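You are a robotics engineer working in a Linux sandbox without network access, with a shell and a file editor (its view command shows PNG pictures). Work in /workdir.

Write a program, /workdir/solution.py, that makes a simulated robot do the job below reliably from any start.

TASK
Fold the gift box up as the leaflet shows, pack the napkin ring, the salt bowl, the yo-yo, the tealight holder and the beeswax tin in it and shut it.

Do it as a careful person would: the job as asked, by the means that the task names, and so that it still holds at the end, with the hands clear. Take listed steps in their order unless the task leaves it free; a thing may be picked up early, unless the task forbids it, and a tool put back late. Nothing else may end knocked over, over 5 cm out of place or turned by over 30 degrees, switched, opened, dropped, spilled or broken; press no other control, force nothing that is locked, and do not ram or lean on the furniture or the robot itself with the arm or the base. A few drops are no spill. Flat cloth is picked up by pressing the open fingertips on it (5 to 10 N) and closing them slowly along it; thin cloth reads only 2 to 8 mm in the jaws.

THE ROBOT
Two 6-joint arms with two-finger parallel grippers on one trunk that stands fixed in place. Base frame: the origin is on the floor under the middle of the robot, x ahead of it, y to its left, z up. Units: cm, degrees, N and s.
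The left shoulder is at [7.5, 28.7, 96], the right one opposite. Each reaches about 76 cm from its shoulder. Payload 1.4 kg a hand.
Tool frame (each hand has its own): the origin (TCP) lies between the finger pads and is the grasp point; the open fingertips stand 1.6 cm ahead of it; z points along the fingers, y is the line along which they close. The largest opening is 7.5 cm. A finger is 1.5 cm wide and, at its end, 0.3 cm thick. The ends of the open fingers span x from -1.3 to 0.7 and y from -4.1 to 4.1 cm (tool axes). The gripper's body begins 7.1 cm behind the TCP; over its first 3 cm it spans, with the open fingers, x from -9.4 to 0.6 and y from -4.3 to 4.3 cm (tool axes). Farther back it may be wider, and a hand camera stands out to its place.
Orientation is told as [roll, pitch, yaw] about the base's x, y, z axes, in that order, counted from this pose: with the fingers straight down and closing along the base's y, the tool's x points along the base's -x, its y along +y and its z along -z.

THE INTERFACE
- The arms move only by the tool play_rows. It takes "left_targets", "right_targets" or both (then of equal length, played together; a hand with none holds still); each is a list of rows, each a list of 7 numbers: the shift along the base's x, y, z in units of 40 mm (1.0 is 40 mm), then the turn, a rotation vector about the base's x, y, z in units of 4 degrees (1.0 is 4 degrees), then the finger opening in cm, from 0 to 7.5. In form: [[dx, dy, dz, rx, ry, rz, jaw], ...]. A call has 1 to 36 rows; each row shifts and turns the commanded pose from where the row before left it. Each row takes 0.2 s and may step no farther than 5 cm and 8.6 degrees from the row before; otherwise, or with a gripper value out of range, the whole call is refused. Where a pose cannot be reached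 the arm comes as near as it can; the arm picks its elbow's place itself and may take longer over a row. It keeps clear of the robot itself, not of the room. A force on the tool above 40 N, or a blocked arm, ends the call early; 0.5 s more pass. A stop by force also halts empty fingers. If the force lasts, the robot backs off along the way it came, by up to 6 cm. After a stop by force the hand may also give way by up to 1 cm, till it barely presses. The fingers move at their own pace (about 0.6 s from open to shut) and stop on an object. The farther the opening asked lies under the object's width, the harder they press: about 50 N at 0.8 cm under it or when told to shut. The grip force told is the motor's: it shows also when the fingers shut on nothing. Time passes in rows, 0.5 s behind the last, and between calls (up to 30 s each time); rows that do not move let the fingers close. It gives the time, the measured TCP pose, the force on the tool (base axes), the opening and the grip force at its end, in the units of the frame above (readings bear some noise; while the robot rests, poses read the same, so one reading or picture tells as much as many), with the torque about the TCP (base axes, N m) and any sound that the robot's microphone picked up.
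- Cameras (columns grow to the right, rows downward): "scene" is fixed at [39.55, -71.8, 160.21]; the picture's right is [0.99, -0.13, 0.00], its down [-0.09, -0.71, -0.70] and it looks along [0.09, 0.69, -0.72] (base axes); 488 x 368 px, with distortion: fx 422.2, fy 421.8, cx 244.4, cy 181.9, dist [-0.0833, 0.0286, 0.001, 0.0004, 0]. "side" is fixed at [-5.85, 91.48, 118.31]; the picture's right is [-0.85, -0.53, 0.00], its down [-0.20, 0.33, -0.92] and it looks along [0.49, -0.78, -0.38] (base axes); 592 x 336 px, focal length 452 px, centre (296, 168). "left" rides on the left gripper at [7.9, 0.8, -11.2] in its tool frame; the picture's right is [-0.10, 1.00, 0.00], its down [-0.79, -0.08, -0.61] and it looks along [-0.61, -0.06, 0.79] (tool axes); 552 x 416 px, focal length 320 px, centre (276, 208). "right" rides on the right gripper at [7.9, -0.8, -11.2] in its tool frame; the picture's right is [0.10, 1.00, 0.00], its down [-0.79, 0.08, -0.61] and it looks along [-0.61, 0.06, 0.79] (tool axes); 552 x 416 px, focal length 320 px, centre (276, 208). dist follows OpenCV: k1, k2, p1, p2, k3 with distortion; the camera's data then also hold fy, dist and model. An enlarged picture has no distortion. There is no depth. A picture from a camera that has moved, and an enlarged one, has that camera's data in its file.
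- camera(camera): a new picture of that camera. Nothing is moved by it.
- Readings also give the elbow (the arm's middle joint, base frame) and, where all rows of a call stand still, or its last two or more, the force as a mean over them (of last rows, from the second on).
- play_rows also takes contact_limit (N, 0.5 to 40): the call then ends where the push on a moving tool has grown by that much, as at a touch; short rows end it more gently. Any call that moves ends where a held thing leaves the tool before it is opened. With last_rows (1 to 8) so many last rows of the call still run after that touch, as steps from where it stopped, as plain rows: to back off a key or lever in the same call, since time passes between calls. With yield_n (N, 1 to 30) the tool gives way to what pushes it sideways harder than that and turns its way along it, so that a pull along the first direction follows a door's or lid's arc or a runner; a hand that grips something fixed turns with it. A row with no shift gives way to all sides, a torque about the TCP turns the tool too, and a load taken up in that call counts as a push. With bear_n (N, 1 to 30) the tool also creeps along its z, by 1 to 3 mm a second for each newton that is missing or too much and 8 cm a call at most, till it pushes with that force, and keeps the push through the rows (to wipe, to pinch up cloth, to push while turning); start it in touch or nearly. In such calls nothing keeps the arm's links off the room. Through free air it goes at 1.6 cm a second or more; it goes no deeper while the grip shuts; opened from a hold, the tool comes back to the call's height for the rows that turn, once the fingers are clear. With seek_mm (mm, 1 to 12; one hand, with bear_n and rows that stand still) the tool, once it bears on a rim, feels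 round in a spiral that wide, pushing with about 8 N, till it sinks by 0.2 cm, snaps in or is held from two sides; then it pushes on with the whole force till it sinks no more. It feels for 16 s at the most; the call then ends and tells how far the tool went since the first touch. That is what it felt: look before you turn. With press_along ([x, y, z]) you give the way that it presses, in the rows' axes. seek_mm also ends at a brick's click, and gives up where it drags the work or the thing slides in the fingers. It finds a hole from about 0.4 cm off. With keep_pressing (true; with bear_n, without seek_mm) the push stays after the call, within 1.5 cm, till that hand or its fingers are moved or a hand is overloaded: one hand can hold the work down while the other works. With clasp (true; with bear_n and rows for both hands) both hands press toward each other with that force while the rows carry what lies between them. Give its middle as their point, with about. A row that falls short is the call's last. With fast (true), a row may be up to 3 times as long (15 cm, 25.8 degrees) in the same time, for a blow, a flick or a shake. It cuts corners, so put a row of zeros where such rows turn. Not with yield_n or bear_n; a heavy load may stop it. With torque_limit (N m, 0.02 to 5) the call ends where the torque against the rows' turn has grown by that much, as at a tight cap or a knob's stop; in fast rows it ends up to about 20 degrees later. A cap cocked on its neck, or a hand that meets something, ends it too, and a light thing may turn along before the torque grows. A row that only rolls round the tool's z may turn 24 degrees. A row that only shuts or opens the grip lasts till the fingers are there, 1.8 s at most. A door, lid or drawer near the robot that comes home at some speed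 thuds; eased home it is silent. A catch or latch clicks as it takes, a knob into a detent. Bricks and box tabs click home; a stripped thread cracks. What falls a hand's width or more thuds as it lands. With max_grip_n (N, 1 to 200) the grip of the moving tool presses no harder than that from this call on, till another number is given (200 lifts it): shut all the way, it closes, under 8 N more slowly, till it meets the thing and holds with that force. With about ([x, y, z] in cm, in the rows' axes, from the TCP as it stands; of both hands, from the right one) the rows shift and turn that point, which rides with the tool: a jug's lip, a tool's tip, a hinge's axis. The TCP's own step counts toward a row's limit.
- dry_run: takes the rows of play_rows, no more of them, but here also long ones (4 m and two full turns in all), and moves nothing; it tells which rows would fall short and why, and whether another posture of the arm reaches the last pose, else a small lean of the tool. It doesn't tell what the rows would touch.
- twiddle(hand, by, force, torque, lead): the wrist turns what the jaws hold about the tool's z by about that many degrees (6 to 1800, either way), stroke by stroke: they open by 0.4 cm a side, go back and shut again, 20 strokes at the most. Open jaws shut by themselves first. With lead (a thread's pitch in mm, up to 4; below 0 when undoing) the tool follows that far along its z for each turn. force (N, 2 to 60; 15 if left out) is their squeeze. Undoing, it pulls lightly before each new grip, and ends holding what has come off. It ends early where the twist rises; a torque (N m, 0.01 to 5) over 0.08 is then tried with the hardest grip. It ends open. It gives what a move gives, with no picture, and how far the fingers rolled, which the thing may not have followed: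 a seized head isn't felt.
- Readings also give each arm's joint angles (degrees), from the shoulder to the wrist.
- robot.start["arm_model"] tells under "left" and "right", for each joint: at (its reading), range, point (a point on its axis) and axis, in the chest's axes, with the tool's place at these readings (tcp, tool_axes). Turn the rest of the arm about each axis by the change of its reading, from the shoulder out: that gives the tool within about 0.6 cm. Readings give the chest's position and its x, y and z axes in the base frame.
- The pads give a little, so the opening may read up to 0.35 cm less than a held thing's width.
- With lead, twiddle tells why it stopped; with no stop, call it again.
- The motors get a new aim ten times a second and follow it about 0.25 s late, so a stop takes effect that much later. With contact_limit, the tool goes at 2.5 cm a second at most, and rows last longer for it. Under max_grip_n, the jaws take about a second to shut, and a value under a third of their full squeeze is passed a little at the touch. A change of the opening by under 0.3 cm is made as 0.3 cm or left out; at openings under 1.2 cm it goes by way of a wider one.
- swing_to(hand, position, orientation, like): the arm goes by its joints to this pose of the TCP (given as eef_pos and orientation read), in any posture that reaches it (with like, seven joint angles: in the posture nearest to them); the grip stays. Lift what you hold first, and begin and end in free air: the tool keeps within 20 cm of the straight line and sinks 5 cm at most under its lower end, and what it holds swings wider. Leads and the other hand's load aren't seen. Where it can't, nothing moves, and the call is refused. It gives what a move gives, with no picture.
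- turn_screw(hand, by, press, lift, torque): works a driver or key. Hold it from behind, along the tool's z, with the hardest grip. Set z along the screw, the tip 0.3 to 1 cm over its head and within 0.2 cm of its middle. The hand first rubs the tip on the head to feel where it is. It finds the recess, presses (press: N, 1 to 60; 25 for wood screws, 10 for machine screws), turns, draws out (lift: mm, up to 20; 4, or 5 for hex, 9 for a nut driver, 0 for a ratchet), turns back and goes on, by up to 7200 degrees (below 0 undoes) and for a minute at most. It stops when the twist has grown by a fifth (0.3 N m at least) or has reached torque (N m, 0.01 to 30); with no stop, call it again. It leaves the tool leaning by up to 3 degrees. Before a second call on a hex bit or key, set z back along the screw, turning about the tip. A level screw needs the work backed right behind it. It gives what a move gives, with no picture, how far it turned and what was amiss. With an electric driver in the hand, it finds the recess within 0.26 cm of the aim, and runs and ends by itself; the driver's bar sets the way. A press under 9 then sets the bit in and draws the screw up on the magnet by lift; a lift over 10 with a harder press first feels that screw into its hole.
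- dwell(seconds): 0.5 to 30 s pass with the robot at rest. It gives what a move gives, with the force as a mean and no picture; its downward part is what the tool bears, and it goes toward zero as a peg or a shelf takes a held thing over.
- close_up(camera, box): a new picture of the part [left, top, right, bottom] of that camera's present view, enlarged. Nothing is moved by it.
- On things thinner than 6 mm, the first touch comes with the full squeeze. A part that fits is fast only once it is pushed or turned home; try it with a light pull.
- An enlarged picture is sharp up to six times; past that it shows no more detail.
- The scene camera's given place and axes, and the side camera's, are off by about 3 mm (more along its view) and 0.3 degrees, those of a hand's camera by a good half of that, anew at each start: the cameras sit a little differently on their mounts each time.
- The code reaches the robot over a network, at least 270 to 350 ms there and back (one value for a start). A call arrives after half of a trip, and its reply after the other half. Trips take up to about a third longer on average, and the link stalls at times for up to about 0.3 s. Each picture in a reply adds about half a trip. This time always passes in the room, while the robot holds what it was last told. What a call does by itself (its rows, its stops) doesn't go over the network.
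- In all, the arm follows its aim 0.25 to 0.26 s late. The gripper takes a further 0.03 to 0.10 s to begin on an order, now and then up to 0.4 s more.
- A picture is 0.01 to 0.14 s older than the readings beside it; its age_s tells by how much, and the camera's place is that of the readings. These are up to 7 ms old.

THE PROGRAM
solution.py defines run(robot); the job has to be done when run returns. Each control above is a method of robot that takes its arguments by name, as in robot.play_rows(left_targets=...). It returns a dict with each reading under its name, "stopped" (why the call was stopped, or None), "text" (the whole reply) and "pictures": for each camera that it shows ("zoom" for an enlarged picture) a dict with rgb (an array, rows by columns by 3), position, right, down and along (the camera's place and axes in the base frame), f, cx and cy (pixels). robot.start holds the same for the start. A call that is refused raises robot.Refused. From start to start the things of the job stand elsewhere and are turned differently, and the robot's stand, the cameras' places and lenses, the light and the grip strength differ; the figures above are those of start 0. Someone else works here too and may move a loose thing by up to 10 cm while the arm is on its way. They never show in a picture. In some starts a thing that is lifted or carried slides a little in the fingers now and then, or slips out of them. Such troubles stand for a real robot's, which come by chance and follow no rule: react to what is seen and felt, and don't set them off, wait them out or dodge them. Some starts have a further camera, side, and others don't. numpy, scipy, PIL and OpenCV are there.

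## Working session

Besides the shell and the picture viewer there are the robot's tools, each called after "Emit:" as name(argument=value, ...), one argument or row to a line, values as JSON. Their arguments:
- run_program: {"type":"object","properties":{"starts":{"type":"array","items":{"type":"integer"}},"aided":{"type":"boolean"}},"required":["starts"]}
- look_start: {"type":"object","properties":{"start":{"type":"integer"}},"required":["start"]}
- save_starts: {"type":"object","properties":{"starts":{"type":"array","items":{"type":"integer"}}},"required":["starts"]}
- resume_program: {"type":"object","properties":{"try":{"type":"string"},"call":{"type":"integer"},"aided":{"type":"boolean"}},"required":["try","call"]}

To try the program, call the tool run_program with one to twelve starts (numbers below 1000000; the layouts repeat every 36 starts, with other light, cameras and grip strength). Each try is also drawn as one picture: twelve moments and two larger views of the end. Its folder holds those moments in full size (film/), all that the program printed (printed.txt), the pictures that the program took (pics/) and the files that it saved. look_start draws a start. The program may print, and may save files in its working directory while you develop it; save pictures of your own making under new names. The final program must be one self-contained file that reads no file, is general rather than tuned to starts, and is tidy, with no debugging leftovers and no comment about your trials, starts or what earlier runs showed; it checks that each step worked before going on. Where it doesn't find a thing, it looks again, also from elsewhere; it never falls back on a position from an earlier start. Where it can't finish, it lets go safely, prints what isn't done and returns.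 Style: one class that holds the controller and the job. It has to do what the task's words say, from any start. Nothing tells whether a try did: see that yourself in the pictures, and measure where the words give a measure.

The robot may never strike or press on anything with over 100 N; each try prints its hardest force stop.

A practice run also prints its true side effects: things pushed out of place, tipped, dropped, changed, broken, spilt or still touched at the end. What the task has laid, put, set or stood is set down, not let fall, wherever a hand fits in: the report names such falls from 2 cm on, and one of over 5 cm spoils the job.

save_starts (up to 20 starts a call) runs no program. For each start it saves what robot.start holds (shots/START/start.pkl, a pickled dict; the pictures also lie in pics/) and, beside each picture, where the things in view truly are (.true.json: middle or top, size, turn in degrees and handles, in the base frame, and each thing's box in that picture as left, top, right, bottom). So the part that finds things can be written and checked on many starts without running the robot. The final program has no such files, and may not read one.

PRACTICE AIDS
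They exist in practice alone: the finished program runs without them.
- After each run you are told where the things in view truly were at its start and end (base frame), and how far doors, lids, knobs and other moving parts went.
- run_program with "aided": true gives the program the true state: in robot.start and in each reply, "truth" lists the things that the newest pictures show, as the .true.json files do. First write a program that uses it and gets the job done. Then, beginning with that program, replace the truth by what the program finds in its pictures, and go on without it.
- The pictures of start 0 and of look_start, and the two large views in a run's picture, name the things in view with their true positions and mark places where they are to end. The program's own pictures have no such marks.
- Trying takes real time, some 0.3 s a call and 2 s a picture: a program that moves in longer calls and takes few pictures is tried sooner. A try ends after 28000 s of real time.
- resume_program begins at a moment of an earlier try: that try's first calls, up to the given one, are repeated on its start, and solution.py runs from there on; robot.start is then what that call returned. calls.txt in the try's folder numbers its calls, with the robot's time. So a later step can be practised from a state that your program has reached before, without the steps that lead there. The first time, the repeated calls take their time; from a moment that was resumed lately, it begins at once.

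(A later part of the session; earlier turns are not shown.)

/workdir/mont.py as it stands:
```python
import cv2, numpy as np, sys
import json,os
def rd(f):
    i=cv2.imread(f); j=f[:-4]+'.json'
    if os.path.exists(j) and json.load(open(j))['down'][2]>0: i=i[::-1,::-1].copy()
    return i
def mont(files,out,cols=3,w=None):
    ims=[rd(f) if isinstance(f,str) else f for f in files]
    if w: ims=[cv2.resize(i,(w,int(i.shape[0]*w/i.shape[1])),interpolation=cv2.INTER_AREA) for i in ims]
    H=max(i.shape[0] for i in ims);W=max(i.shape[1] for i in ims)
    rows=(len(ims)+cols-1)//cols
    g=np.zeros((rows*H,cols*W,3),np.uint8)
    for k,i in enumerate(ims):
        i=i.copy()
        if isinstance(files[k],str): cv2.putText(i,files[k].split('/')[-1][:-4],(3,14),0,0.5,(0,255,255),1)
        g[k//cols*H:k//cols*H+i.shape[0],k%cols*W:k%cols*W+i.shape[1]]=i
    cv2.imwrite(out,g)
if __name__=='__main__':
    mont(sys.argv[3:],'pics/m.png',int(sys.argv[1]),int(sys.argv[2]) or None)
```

```bash
cd /workdir && grep -n "def find_inside" -A48 solution.py; grep -n "def packed" -A8 solution.py; grep -n "def find_gifts" -A50 solution.py; grep -n "dropped" solution.py
```

```text
1187:    def find_inside(self, names):
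1188-        """Measures the box's place, looks for these gifts on its floor, and forgets those that aren't there."""
1189-        self.park('left')
1190-        self.move('right', Key(width=0, squeeze=0))
1191-        for _ in range(2):
1192-            was, view = self.box, self.view_of('right', apply(self.box, turned((4, 0), (9, 0), (13, WALL))))
1193-            if not self.believe(self.measure(view, was, {}), 0.8):
1194-                self.look('right')
1195-            if norm((self.box - was)[:3, 3]) < 3:
1196-                break
1197-        for name in names:
1198-            self.gifts[name] = fit_rim(view, self.box, name, self.gifts)
1199-            if self.gifts[name] is None:
1200-                del self.gifts[name]
1201-
1202-    def in_box(self, name):
1203-        """A gift's place in the box's frame."""
1204-        return (inv(self.box) @ self.gifts[name])[:2, 3]
1205-
1206-    def packed(self):
1207-        return [name for name in self.gifts if abs(self.in_box(name)).max() < 8]
1208-
1209-    def survey(self):
1210-        """Finds the gifts, the bare table, and the leaflet and the wall behind the work."""
1211-        views = [*self.scan('right', (20, 73), (-42, 15)), *self.scan('left', (46, 75), (14, 59))]
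1212-        self.end = table_edge(views, map(self.box_pixels, views), 1, -58, -27)
1213-        if not self.identify(views):
1214-            self.find_gifts()
1215-        plans = [from_above(view, not_table(view) * ~self.box_pixels(view)) for view in views]
1216-        seen = sum(shown for _, shown in plans)
1217-        taken = sum(things * shown for things, shown in plans) > 0.6 * seen
1218-        for place in self.gifts.values():
1219-            taken[norm(GRID - place[:2, 3]) < 5.5] = False
1220-        self.bare = (seen > 0) & ~taken & (GRID > (self.edge, self.end)).all(-1)
1221-        behind = ndimage.binary_opening(ndimage.binary_closing(taken, iterations=2), iterations=3)
1222-        behind = behind & (GRID[..., 0] > 42) | (GRID[..., 0] > 90)
1223-        foot = [GRID[np.argmax(behind[:, j]), j] for j in range(0, GRID.shape[1], 4)]
1224-        self.backdrop = np.array([(x + 0.3 * up, y, TABLE + up)
1225-                                  for x, y in foot if -30 < y < 64 for up in range(0, 31, 3)])
1226-
1227-    def look(self, hand, free=(), of=('floor', 'left side', 'right side', 'front', 'back'),
1228-             toward=(0, 0, -1), distance=36):
1229-        """Measures the box's place, and the free folds within their ranges, with one hand's camera."""
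1230-        shown = np.isin(CORNER_PANEL, [INDEX[name] for name in (*of, *free)])
1231-        points = apply(self.box @ panel_poses(self.folds)[CORNER_PANEL], CORNERS)[shown][::2]
1232-        fits = []
1233-        for attempt, enough in enumerate((0.8, 0.7, 0.6)):
1234-            view = self.view_of(hand, points, self.box[:3, :3] @ toward, distance + 7 * attempt)
1235-            fits.append(self.measure(view, self.box, free))
1206:    def packed(self):
1207-        return [name for name in self.gifts if abs(self.in_box(name)).max() < 8]
1208-
1209-    def survey(self):
1210-        """Finds the gifts, the bare table, and the leaflet and the wall behind the work."""
1211-        views = [*self.scan('right', (20, 73), (-42, 15)), *self.scan('left', (46, 75), (14, 59))]
1212-        self.end = table_edge(views, map(self.box_pixels, views), 1, -58, -27)
1213-        if not self.identify(views):
1214-            self.find_gifts()
1174:    def find_gifts(self):
1175-        """Looks the table over, and then the box's floor, until all the gifts are found."""
1176-        views = []
1177-        for part in (('right', (20, 73), (-42, 15)), ('left', (18, 75), (-2, 50)),
1178-                     ('right', (18, 71), (-52, 5))):
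1179-            for view in self.scan(*part):
1180-                views.append(view)
1181-                if self.identify(views):
1182-                    return
1183-        self.find_inside([name for name in GIFTS if name not in self.gifts])
1184-        if len(self.gifts) < len(GIFTS) and not self.identify(views, 4.5):
1185-            raise RuntimeError('not found: ' + ', '.join(set(GIFTS) - set(self.gifts)))
1186-
1187-    def find_inside(self, names):
1188-        """Measures the box's place, looks for these gifts on its floor, and forgets those that aren't there."""
1189-        self.park('left')
1190-        self.move('right', Key(width=0, squeeze=0))
1191-        for _ in range(2):
1192-            was, view = self.box, self.view_of('right', apply(self.box, turned((4, 0), (9, 0), (13, WALL))))
1193-            if not self.believe(self.measure(view, was, {}), 0.8):
1194-                self.look('right')
1195-            if norm((self.box - was)[:3, 3]) < 3:
1196-                break
1197-        for name in names:
1198-            self.gifts[name] = fit_rim(view, self.box, name, self.gifts)
1199-            if self.gifts[name] is None:
1200-                del self.gifts[name]
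1201-
1202-    def in_box(self, name):
1203-        """A gift's place in the box's frame."""
1204-        return (inv(self.box) @ self.gifts[name])[:2, 3]
1205-
1206-    def packed(self):
1207-        return [name for name in self.gifts if abs(self.in_box(name)).max() < 8]
1208-
1209-    def survey(self):
1210-        """Finds the gifts, the bare table, and the leaflet and the wall behind the work."""
1211-        views = [*self.scan('right', (20, 73), (-42, 15)), *self.scan('left', (46, 75), (14, 59))]
1212-        self.end = table_edge(views, map(self.box_pixels, views), 1, -58, -27)
1213-        if not self.identify(views):
1214-            self.find_gifts()
1215-        plans = [from_above(view, not_table(view) * ~self.box_pixels(view)) for view in views]
1216-        seen = sum(shown for _, shown in plans)
1217-        taken = sum(things * shown for things, shown in plans) > 0.6 * seen
1218-        for place in self.gifts.values():
1219-            taken[norm(GRID - place[:2, 3]) < 5.5] = False
1220-        self.bare = (seen > 0) & ~taken & (GRID > (self.edge, self.end)).all(-1)
1221-        behind = ndimage.binary_opening(ndimage.binary_closing(taken, iterations=2), iterations=3)
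1222-        behind = behind & (GRID[..., 0] > 42) | (GRID[..., 0] > 90)
1223-        foot = [GRID[np.argmax(behind[:, j]), j] for j in range(0, GRID.shape[1], 4)]
1224-        self.backdrop = np.array([(x + 0.3 * up, y, TABLE + up)
694:        self.dropped = set()                 # gifts that have slipped from the jaws
1338:        self.dropped.discard(name)
1381:            if not self.check_gift(view, name) or name in self.dropped and self.topple(hand, name):
1399:            self.dropped.add(name)
```

```bash
cd /workdir && python3 mont.py 5 320 $(for n in 646 657 671 676 688 702 707 727 731 737 746 755 764 773 783 787 792 802 806 810 814 817 832 848 856; do ls runs/136_start7055/pics/${n}_*.png; done)
```

```text
(no output)
```

View /workdir/pics/m.png

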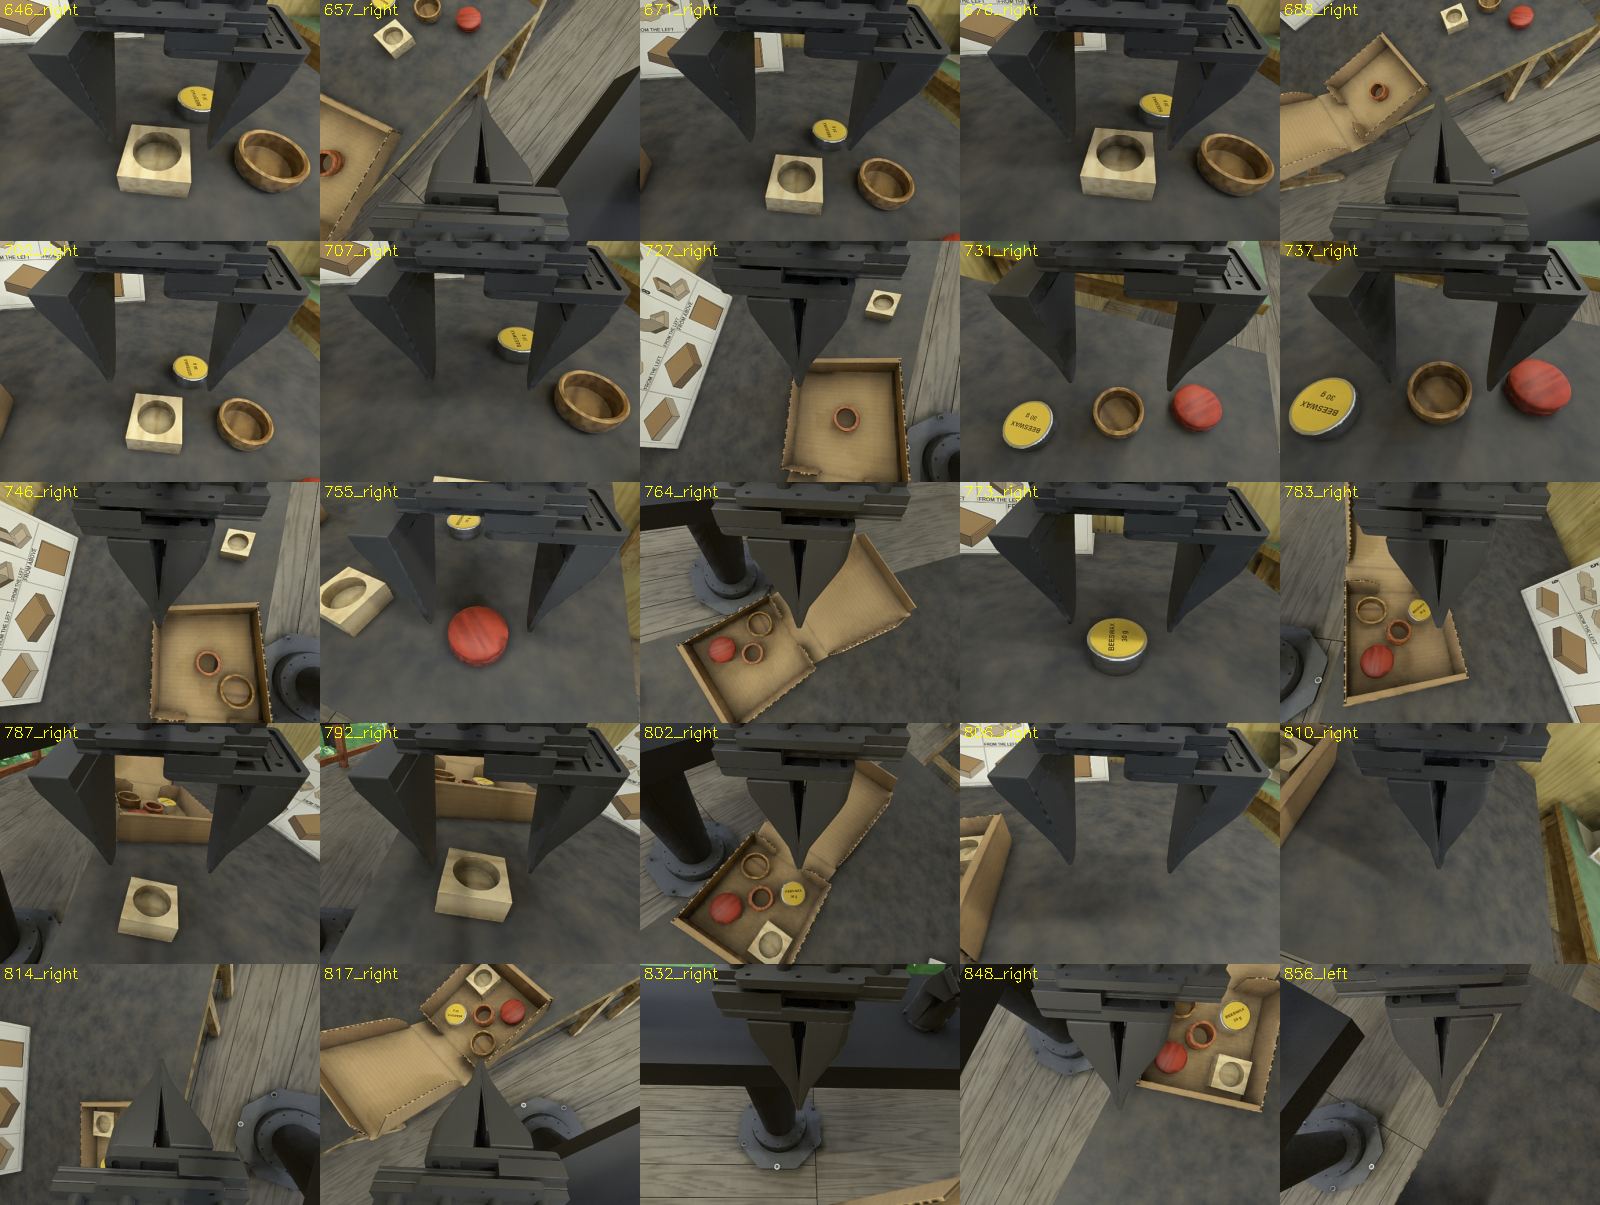

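```bash
cd /workdir && ls runs/136_start7037/pics/*.png | sed 's/.*\///' | tail -9 | tr '\n' ' '; python3 mont.py 4 400 $(ls runs/136_start7037/pics/*.png | tail -8 | head -4) $(ls runs/136_start7037/pics/*.png | tail -1) $(ls runs/136_start7037/film/* | tail -3); grep -n "def raise_sides" -B2 -A75 solution.py
```

```text
611_right.png 616_right.png 625_right.png 629_right.png 634_right.png 643_right.png 647_right.png 658_right.png 667_right.png 1610-        self.look_at_side(hand, g)
1611-
1612:    def raise_sides(self):
1613-        """Lifts both sides stroke by stroke, bringing the blank to where the arm can do it."""
1614-        sides = {g: f'{flank} side' for g, flank in FLANK.items()}
1615-        vain = []
1616-        for g, side in sides.items():
1617-            if side in self.folds:
1618-                self.look_at_side('left', g)
1619-            self.folds.setdefault(side, 0)
1620-        for _ in range(40):
1621-            angles = {g: self.folds[side] for g, side in sides.items()}
1622-            low = sorted((g for g in sides if angles[g] < STANDING), key=lambda g: -g - angles[g])
1623-            if not low:
1624-                return
1625-            g, way = next(((g, way) for g in low if (way := self.plan_stroke(g, vain))), (low[0], None))
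1626-            cramped = cKDTree(self.backdrop).query(box_points(self.box, self.folds))[0].min() < 3.5
1627-            if way and not (len(low) == 1 and (cramped or len(vain) > 3)):
1628-                try:
1629-                    self.stroke(g, *way)
1630-                except RuntimeError:
1631-                    self.let_go(way[0])
1632-                self.look_at_side(way[0], g)
1633-                vain = [] if self.folds[sides[g]] > angles[g] + 3.5 else vain + [way]
1634-            elif max(angles.values()) > 38:
1635-                self.slide_box(self.bench_for_strokes(g))
1636-                vain = vain[-1:]
1637-            else:
1638-                self.draw_nearer()
1639-                self.look('left')
1640-        raise RuntimeError("the sides don't stay up")
1641-
1642-    def to_bench(self, g):
1643-        for _ in range(2):
1644-            if norm(offset(inv(self.bench(g)) @ self.box) / (1.5, 3, 1, 1, 1, 6)) > 1:
1645-                self.slide_box(self.bench(g))
1646-
1647-    def crease_side(self, g):
1648-        """Holds the floor down and bends a side far over, so that it springs back to upright."""
1649-        side = f'{FLANK[g]} side'
1650-
1651-        def key(angle):
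1652-            x, _, z = ry(angle) @ (-WALL, 0, 0) + ry(max(angle, 90)) @ (1.6, 0, -0.2)
1653-            return Key(at=(g * (9.15 - x), -3.5, z + THICKNESS / 2),
1654-                       push=np.clip((angle - 55) / 9, 0, 8) * np.array((-g * sin(angle), 0, cos(angle))))
1655-
1656-        if self.folds[side] < STANDING:
1657-            self.raise_sides()
1658-        self.to_bench(g)
1659-        start = key(self.folds[side])['at']
1660-        self.park('left')
1661-        self.travel('right', Key(R=facing('right', -5 * (g > 0)), at=np.add(start, (1.2 * g, 0, 4)), tip=(0.6, -g),
1662-                                 width=4, squeeze=0))
1663-        self.travel('left', Key(R=facing('left'), at=(0, 9, 8), tip=(0.6, 0), width=7, squeeze=0))
1664-        self.touch_down('left', (0, 9, THICKNESS), 16)
1665-        self.move('right', Key(by=(0, 0, -4)), *map(key, np.linspace(self.folds[side], 160, 24)), hold=28)
1666-        self.move('right', *[Key(key(angle), push=(0, 0, 0)) for angle in range(140, 70, -10)], Key(by=(0, 0, 5)))
1667-        self.let_go('left')
1668-        self.folds[side] = 88
1669-        self.park('right')
1670-        self.look('left', {side: (0, 105)}, toward=(0.4 * g, 0, -1))
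1671-        if self.folds[side] < 80:
1672-            raise RuntimeError(f'the {side} sinks back')
1673-
1674-    def check_grip(self, hand, name):
1675-        if not 0.05 < self.opening(hand) < 0.7:
1676-            raise RuntimeError(f'the {name} is not in the jaws')
1677-
1678-    def hold_side(self, hand, g, along):
1679-        """Grips a side, leaning it out a little, and holds the box down by it."""
1680-        self.travel(hand, Key(R=facing(hand, 3 * g - 3), at=(9.6 * g, along, 7.5), tip=(0.6, 0), width=4, squeeze=0))
1681-        self.move(hand, Key(R=facing(hand, 6 * g), at=(9.25 * g, along, 1)), Key(width=0, rows=3), hold=4,
1682-                  max_grip_n=40)
1683-        self.check_grip(hand, f'{FLANK[g]} side')
1684-        self.move(hand, Key(push=(0, 0, -14)))
1685-
1686-    def fold_ear(self, g, e):
1687-        """Swings an ear in and well past the square, while the other hand holds its side."""
```

View /workdir/pics/m.png

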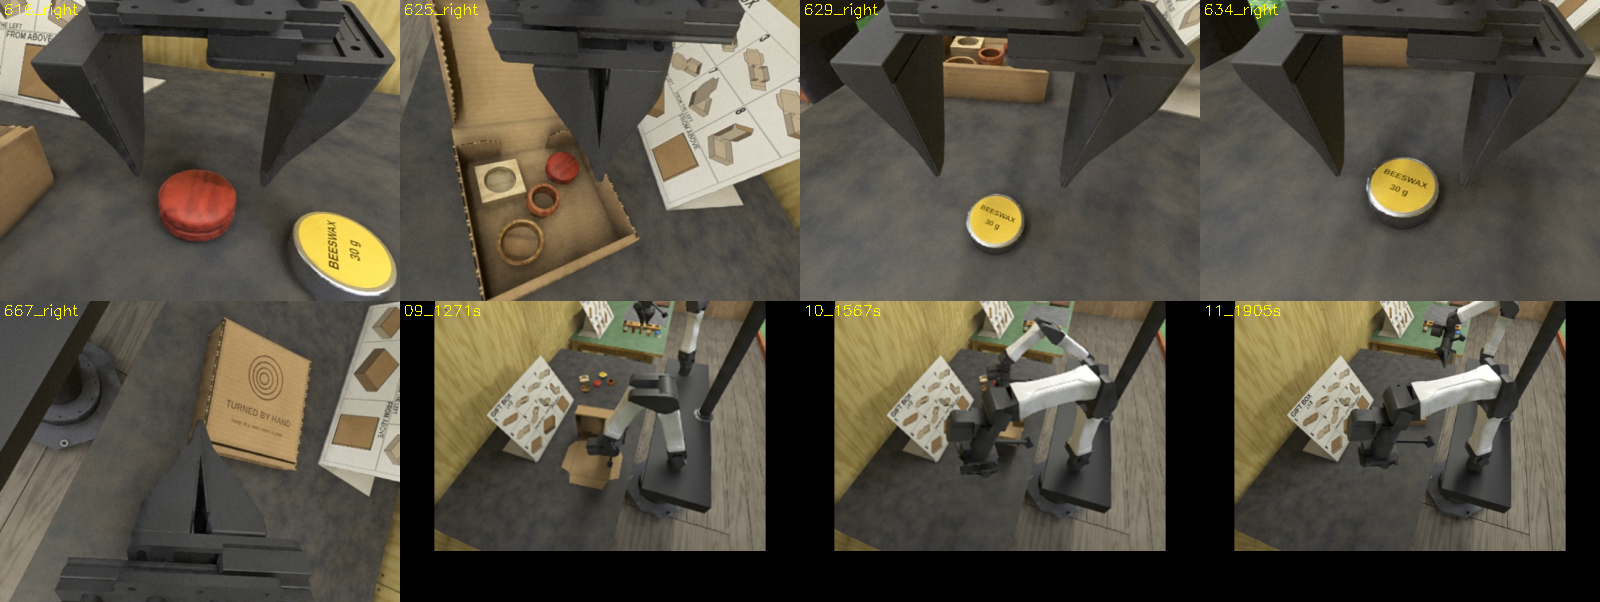

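View /workdir/runs/136_start7046/film.png

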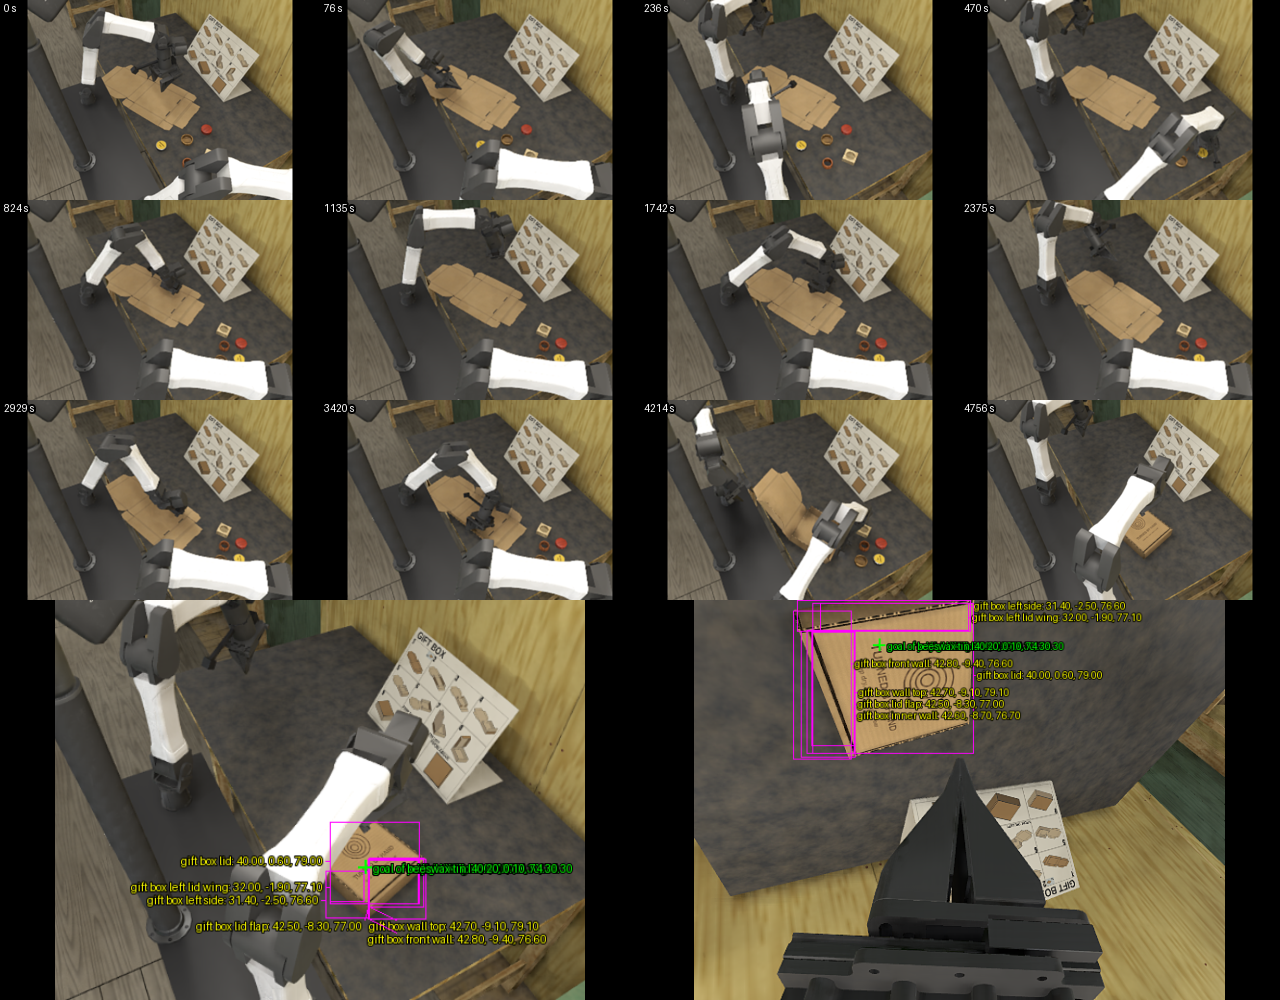

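```bash
cd /workdir && ls runs/136_start7046/pics/*.png | sed 's/.*\///;s/.png//;s/_left/L/;s/_right/R/' | sort -n | tr '\n' ' '; python3 mont.py 2 500 runs/136_start7037/pics/643_right.png runs/136_start7037/pics/647_right.png; sed -n '/def plan_stroke/,/def raise_sides/p' solution.py
```

```text
000L 000R 000_scene 000_side 002_scene 004R 006L 009_side 016L 020L 024L 028L 032L 036L 040L 044L 048L 052L 056L 064R 068R 072R 075R 079R 083R 086R 090R 094R 097R 101R 106R 109R 113R 116R 120R 123R 127R 130R 133R 137R 144L 147L 151L 154L 160R 164R 170R 180R 184R 190R 200R 204R 210R 220R 224R 230R 240R 244R 249R 266L 276L 286L 297L 307L 318L 328L 339L 348L 358L 368L 379L 388L 399L 407L 417L 427L 437L 447L 457L 466L 477L 486L 496L 506L 516L 525L 535L 544L 555L 564L 573L 584L 593L 603L 612L 622L 632L 641L 650L 654L 658L 662L 671L 680L 690L 699L 708L 719L 728L 737L 747L 756L 765L 774L 785L 794L 803L 814L 823L 833L 843L 853L 863L 872L 881L 891L 901L 910L 919L 930L 939L 948L 958L 968L 977L 986L 996L 1005L 1015L 1024L 1033L 1042L 1045L 1049L 1053L 1062L 1073L 1082L 1091L 1100L 1109L 1119L 1128L 1135L 1148L 1155L 1169L 1182R 1196L 1210R 1224L 1229R 1258R 1261R 1269L 1278L 1282R 1289L 1298L 1309L 1320L 1326L 1335L 1344L 1353L 1359L 1368L 1382R 1386R 1391R 1400R 1404R 1409R 1418R 1422R 1427R 1436R 1440R 1445R 1454R 1458R 1463R 1472R 1477R 1487R 1496R     def plan_stroke(self, g, vain):
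        """The best way to lift a side by its edge: hand, flip, place along the crease, roll and grip; or None.

        Ways like those that were tried in vain count for less.
        """
        self.frame, angle = self.side_hinge(g), self.folds[f'{FLANK[g]} side']
        rolls = (30, 38, 46) if angle > 6 else (30,)
        grip = ((18, 14, 18) if angle < 12 else (11, 14, 18))[len(vain) % 3]
        ways = []
        for hand, *way in itertools.product(HANDS, (1, -1), (0, -3, 3, -6, 6), rolls, {grip, min(grip, 14)}):
            flip, along, roll, force = way
            ease = self.ease(hand, self.stroke_keys(g, *way))
            if ease > 0.4 and apply(self.frame, (2.3, along, 0))[0] > self.edge + 1.5:
                doubt = sum(other[:k] == (hand, flip, along)[:k] for other in vain for k in (2, 3))
                ways.append((min(ease, 3) + (roll - abs(along)) / 10 + force / 2 - doubt / 5, hand, *way))
        return max(ways)[1:] if ways else None

    def stroke(self, g, hand, flip, along, roll, grip):
        """Holds the floor down with one finger and lifts the side's edge with the other one's pad."""
        above, beside, _, away = self.stroke_keys(g, flip, along, roll, grip)
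        span = beside['at'][0] + WALL * cos(self.folds[f'{FLANK[g]} side'])
        self.park(OTHER[hand])
        self.frame = self.side_hinge(g)
        self.travel(hand, above)
        self.touch_down(hand, beside['at'], -beside['push'][2])
        self.move(hand, Key(R=beside['R']), Key(width=span - 0.3, squeeze=6, rows=2), hold=2, max_grip_n=grip)
        width = self.opening(hand)
        self.move(hand, Key(R=upright(flip), width=width),
                  Key(R=upright(flip, roll), by=(-1, 0, 0), width=width - 1.6, push=(0, 0, -grip - 2), turn=5), hold=20)
        self.move(hand, Key(tip=(0, 0), width=7.5, squeeze=0, push=(0, 0, 0)), away)

    def look_at_side(self, hand, g):
        self.move(hand, Key(width=0, squeeze=0, tip=(0, 0)))
        ears = [f'{FLANK[g]} {end} ear' for end in END.values()]
        self.look(hand, {f'{FLANK[g]} side': (0, 95)}, ('floor', 'front', *ears), (-0.2 * g, -0.3, -1))

    def slide_box(self, goal):
        """Takes the box by a standing side and slides it to the goal."""
        shift = goal @ inv(self.box)

        def merit(g, hand, flip, along, roll, pitch):
            keys = [Key(R=M[:3, :3] @ upright(flip, roll, pitch), at=apply(M, (-1, along, z)), tip=(0, 0), width=7)
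                    for M in (self.side_hinge(g), shift @ self.side_hinge(g)) for z in (1.5, 7.5)]
            ease = self.ease(hand, keys)
            return min(ease, 4, 5 * ease) - abs(pitch) / 50 - abs(along + 4 * g) / 20 - abs(roll + 8) / 9

        self.frame = np.eye(4)
        angles = {g: self.folds[f'{flank} side'] for g, flank in FLANK.items()}
        standing = [g for g in angles if angles[g] >= min(max(angles.values()), STANDING)]
        places = (0, 3, -3) if any(name.endswith('ear') for name in self.folds) else (0, 4, -4, 7, -7)
        g, hand, flip, along, roll, pitch = max(
            itertools.product(standing, HANDS, (1, -1), places, (-8, 0), (0, -20, 20)), key=lambda way: merit(*way))
        R, at = upright(flip, roll, pitch), ry(roll) @ (0, along, 1.5)
        self.park(OTHER[hand])
        self.frame = self.side_hinge(g)
        self.travel(hand, Key(R=R, at=at + (-1, 0, 6), tip=(0, 0), width=7, squeeze=0))
        self.move(hand, Key(by=(0, 0, -6)), Key(at=at, width=0, rows=5), hold=6, max_grip_n=30)
        self.box, self.frame = goal, shift @ self.frame
        self.move(hand, Key(R=R, at=at + (0, 0, 0.1), speed=1, turn=2.5), Key(at=at, rows=2),
                  Key(by=(-1, 0, 0), width=7, rows=8), Key(by=(0, 0, 6.5)))
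        self.look_at_side(hand, g)

    def raise_sides(self):
```

View /workdir/pics/m.png

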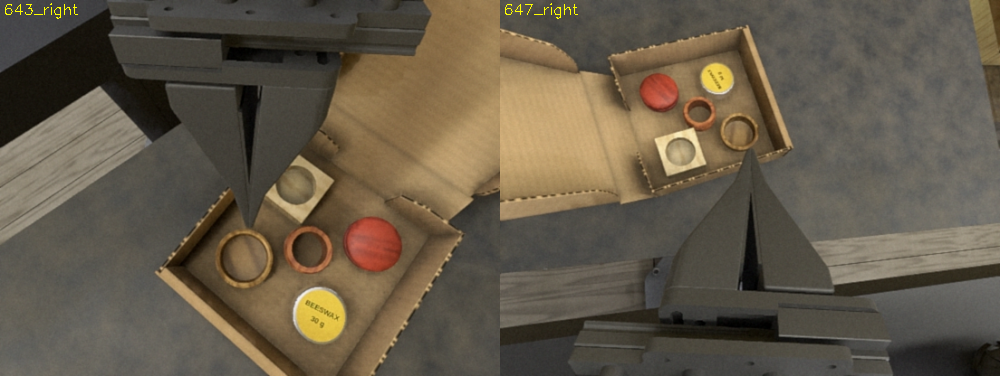

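```bash
cd /workdir && python3 mont.py 5 320 $(for n in 266 276 286 297 307 379 466 564 650 662 756 853 939 968 996 1015 1033 1042 1053 1062 1073 1082 1100 1119 1128; do ls runs/136_start7046/pics/$(printf %03d $n)_*.png; done); cat runs/136_start7046/pics/286_left.json | head -40 | tr -d ' \n'; echo; sed -n '/def side_hinge/,/def plan_stroke/p' solution.py; sed -n '/def touch_down/,/def let_go/p' solution.py
```

```text
{"position":[39.85,43.28,112.45],"right":[0.9475,-0.3114,0.0726],"down":[-0.305,-0.8116,0.4983],"along":[-0.0963,-0.4943,-0.8639],"f":319.6,"cx":276.0,"cy":208.0,"age_s":0.044}
    def side_hinge(self, g):
        """The frame on a side's crease, with x toward the box's middle."""
        return self.box @ pose(rz(90 + 90 * g), (9.15 * g, 0, 0))

    def stroke_keys(self, g, flip, along, roll, grip):
        """The keys above a side's crease, on the floor beside it, and rolled over."""
        angle = self.folds[f'{FLANK[g]} side']
        inside = min(2.6, 7.1 - WALL * cos(angle))
        return [Key(R=upright(flip, -3), at=(inside, along, 3.5 + WALL * sin(angle)), tip=(0, flip),
                    width=7.5, squeeze=0),
                Key(R=upright(flip, -4), at=(inside, along, THICKNESS), push=(0, 0, -min(grip + 4, 21))),
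                Key(R=upright(flip, roll), by=(-1, 0, 0), width=5), Key(by=(0, 0, 6), width=7.5, push=(0, 0, 0))]

    def plan_stroke(self, g, vain):
    def touch_down(self, hand, at, force):
        """Sets the tip down gently from above, then bears on it."""
        self.move(hand, Key(at=np.add(at, (0, 0, 1))), Key(by=(0, 0, -1.2), speed=0.4),
                  Key(at=at, push=(0, 0, -force)))

    def let_go(self, hand):
```

View /workdir/pics/m.png

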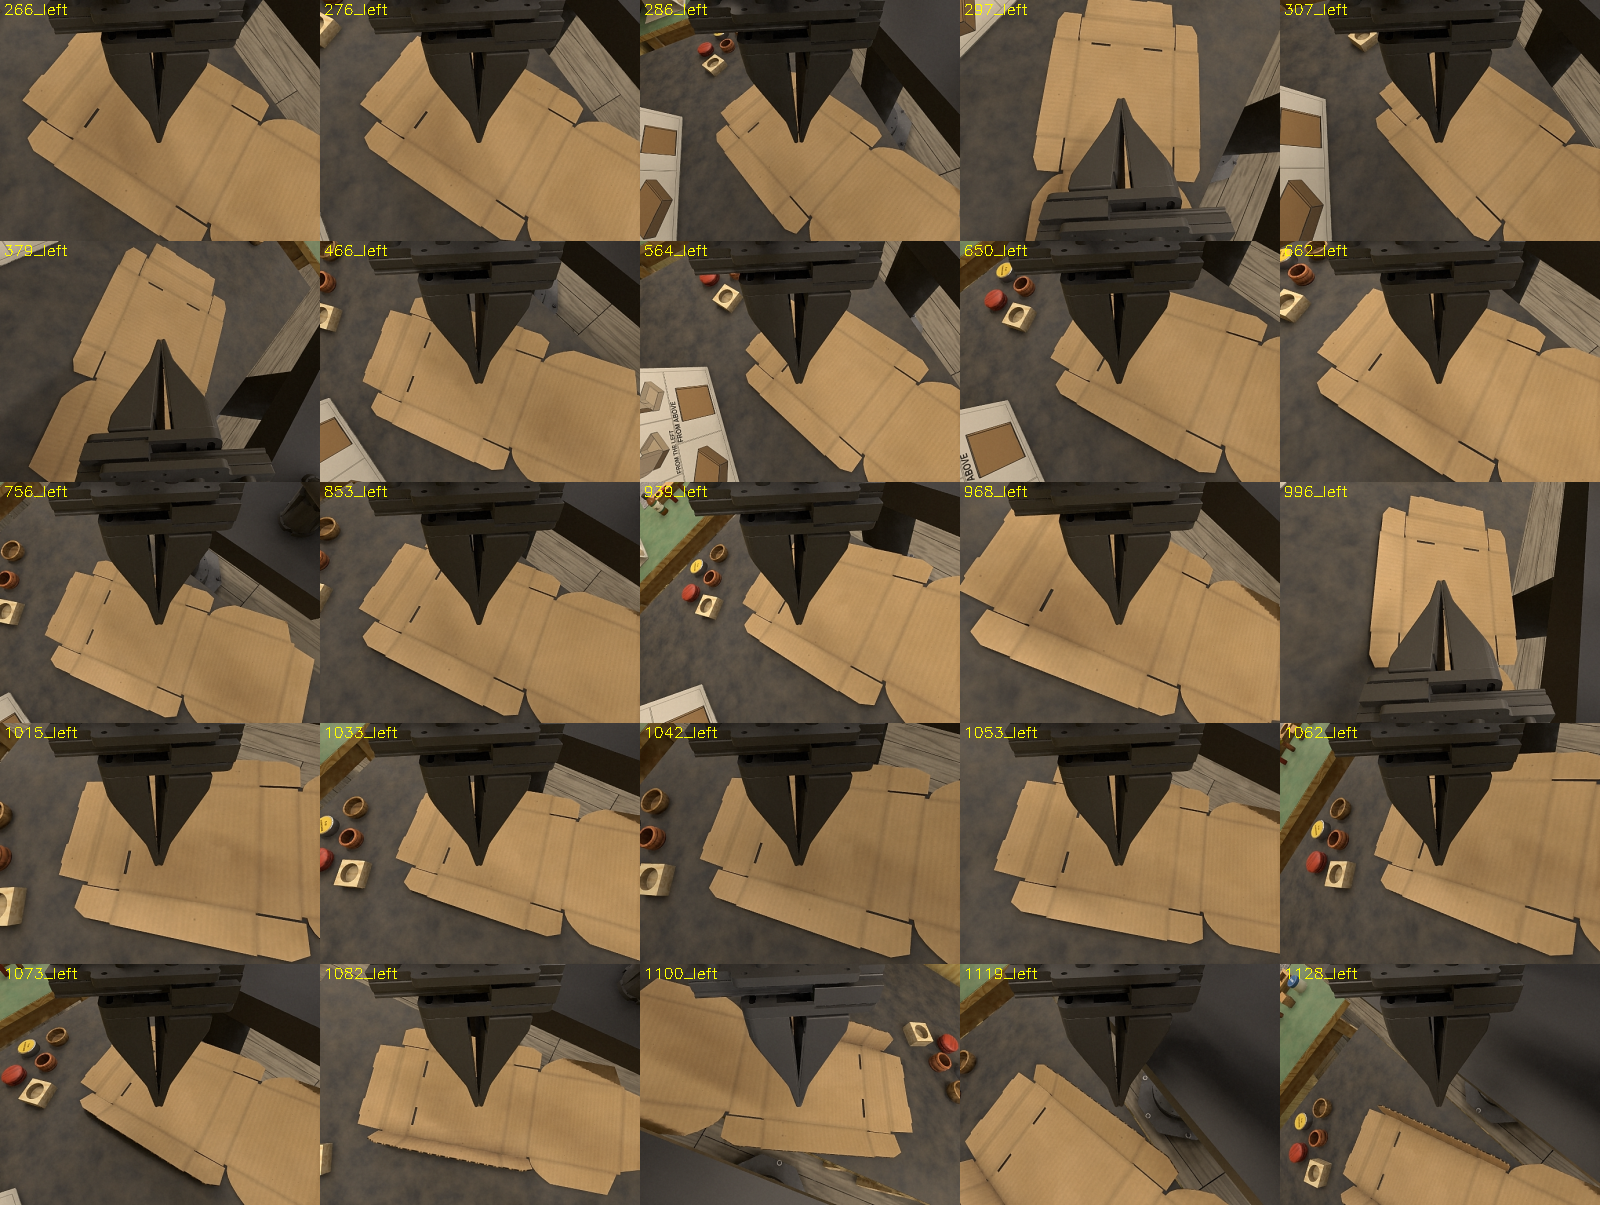

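```bash
cd /workdir; cat mk2.py; ls dev; cat dev/g2.py; sed -n '/def draw_nearer/,/def side_hinge/p' solution.py; grep -n "def upright" -A6 solution.py; grep -h "stroke" runs/135_start6013/log.txt | head -20 | cut -c1-250
```

```text
"""mk2.py EXPERIMENT [RUN CALL]: builds solution.py from src/, the harness and an experiment; 'final' builds the real one."""
import sys,glob,pickle,zlib,base64
src=''.join(open(f).read() for f in sorted(glob.glob('/workdir/src/[1-9]*.py')))
if sys.argv[1]!='final':
    st=''
    if len(sys.argv)>2:
        f=glob.glob('/workdir/runs/%s/state_%s.pkl'%(sys.argv[2],sys.argv[3]))[0]; st=base64.b64encode(zlib.compress(pickle.dumps(pickle.load(open(f,'rb'))[0]))).decode(); src+='\nSTATE_FILE=%r\n'%f
    src+='\nSTATE=%r\n'%st+open('/workdir/dev/harness.py').read()+open('/workdir/dev/%s.py'%sys.argv[1]).read()
open('/workdir/solution.py','w').write(src); compile(src,'solution.py','exec')
a1.py
a10.py
a2.py
a3.py
a4.py
a5.py
a6.py
a7.py
a8.py
a9.py
a9b.py
b1.py
b10.py
b11.py
b2.py
b3.py
b4.py
b5.py
b6.py
b7.py
b8.py
b9.py
base.py
box0.py
cal0.py
calvals.py
col0.py
col1.py
ctl0.py
ctl1.py
ctl2.py
dry1.pkl
dry2.pkl
dry3.pkl
e1.py
e10.py
e11.py
e12.py
e13.py
e14.py
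e15.py
e16.py
e17.py
e2.py
e3.py
e4.py
e5.py
e6.py
e7.py
e8.py
e9.py
edge1.py
edges.json
f1.py
f10.py
f11.py
f12.py
f13.py
f14.py
f15.py
f16.py
f17.py
f2.py
f3.py
f4.py
f5.py
f6.py
f7.py
f8.py
f9.py
feat.py
g1.py
g2.py
g3.py
g4.py
g5.py
g6.py
h1.py
h2.py
h3.py
harness.py
lay.py
lib2.py
lib3.py
load.py
rim.pkl
rim2.py
rim3.py
rim4.py
rim5.py
rim6.py
rimdata.py
rimeval.py
srch.py
strokes.py
sub.py
t_blank.py
vis0.py
def experiment(robot):
    s=Dev(robot); done=getattr(s,'stepno',None) or {2:3,3:4,4:6,5:10,6:11,7:12,8:14,9:15,10:16,11:17}.get(getattr(s,'done',0),0)
    side=lambda g,*a:['LS' if g<0 else 'RS']; fw=lambda *a:['FW','WT','IW']
    traced(s,'stroke',side,slice(-1,None)); traced(s,'crease_side',side,slice(-5,-3)); traced(s,'slide_box',lambda *a:['LS','RS'],slice(1,2)); traced(s,'draw_nearer',lambda:[],slice(0))
    traced(s,'fold_ear',lambda g,e:['LR'[g>0]+'FB'[e>0]+'E','LR'[g>0]+'S'],slice(5,7)); traced(s,'raise_front',fw,slice(-3,None)); traced(s,'roll_front',fw); traced(s,'sink_tabs',fw); traced(s,'fold_back',lambda:['BW'],slice(-4,-1))
    traced(s,'fold_wing',lambda g:['LR'[g>0]+'W'],slice(-5,-2)); traced(s,'fold_flap',lambda:['FL'],slice(-4,-2)); traced(s,'crease_lid',lambda:['BW','LID'],slice(-4,-2)); traced(s,'shut',lambda:['BW','LID','FL'],slice(-6,None))
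    traced(s,'transfer',lambda *a:[],slice(-4,-1))
    for s.stepno,st in list(enumerate(s.steps(),1))[done:]:
        if not s.attempt(*st): say('GAVE UP',st[0]); return
        if s.stepno==1: say('cal',len(s.mis),s.mis.max().round(1),s.boxerr(),'edge',s.edge)
        if s.stepno in (2,17): say('gifts',s.gifterr(),'depth',s.depth())
        s.save(st[0])
    say('DONE',' '.join('%s=%.0f'%x for x in s.robot.ang.items()))
    def draw_nearer(self):
        """Pulls the flat blank toward the robot with two fingertips behind its far edge."""
        goal = self.drawn_nearer()
        shift = (inv(self.box) @ goal)[:3, 3]

        def keys(dip, along):
            return [Key(R=pointing(0, dip, 180), at=(15.8, along, 5), tip=(0.6, 0), width=7.5, squeeze=0),
                    Key(by=(0, 0, -3.8)), Key(by=(0, 0, -1.4), speed=0.3), Key(push=(0, 0, -2)),
                    Key(by=shift - (1.8, 0, 0), speed=0.6)]

        self.frame = self.box
        hand, *way = max(itertools.product(HANDS, range(45, 81, 5), (6, 4, 8)),
                         key=lambda w: min(self.ease(w[0], keys(*w[1:])), 3) + w[1] / 50 - abs(w[2] - 6) / 4)
        self.park(OTHER[hand])
        self.travel(hand, keys(*way)[0])
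        self.move(hand, *keys(*way), Key(by=(0.5, 0, 2), push=(0, 0, 0)), Key(by=(0, 0, 4)))
        self.box = goal

    def side_hinge(self, g):
112:def upright(flip, roll=0, pitch=0):
113-    """Fingers down and closing along x, then pitched about x and rolled about y."""
114-    return ry(roll) @ rx(pitch) @ axes((0, 0, -1), (flip, 0, 0))
115-
116-
117-def facing(hand, roll=0):
118-    """Fingers closing along x and slanting toward the other hand, so that both fit side by side."""
HIGH 213 ['raise_sides', 'stroke', 'touch_down'] l[ 4 -2 24]p[  0   0 -21]
stroke 1 left 1 0 30 18 11w7.5F1
stroke 1 left 1 0 46 18 31w7.5F2
stroke 1 left 1 0 46 11 48w7.5F1
stroke 1 left 1 0 46 11 77w7.5F1
HIGH 250 ['<module>', 'raise_sides', 'stroke'] l[-4 -1 24]p[  0   0 -21]
stroke -1 left 1 0 30 18 16w7.5F2
stroke -1 left -1 3 38 11 32w7.5F1
stroke -1 left 1 0 30 11 62w7.5F3
```

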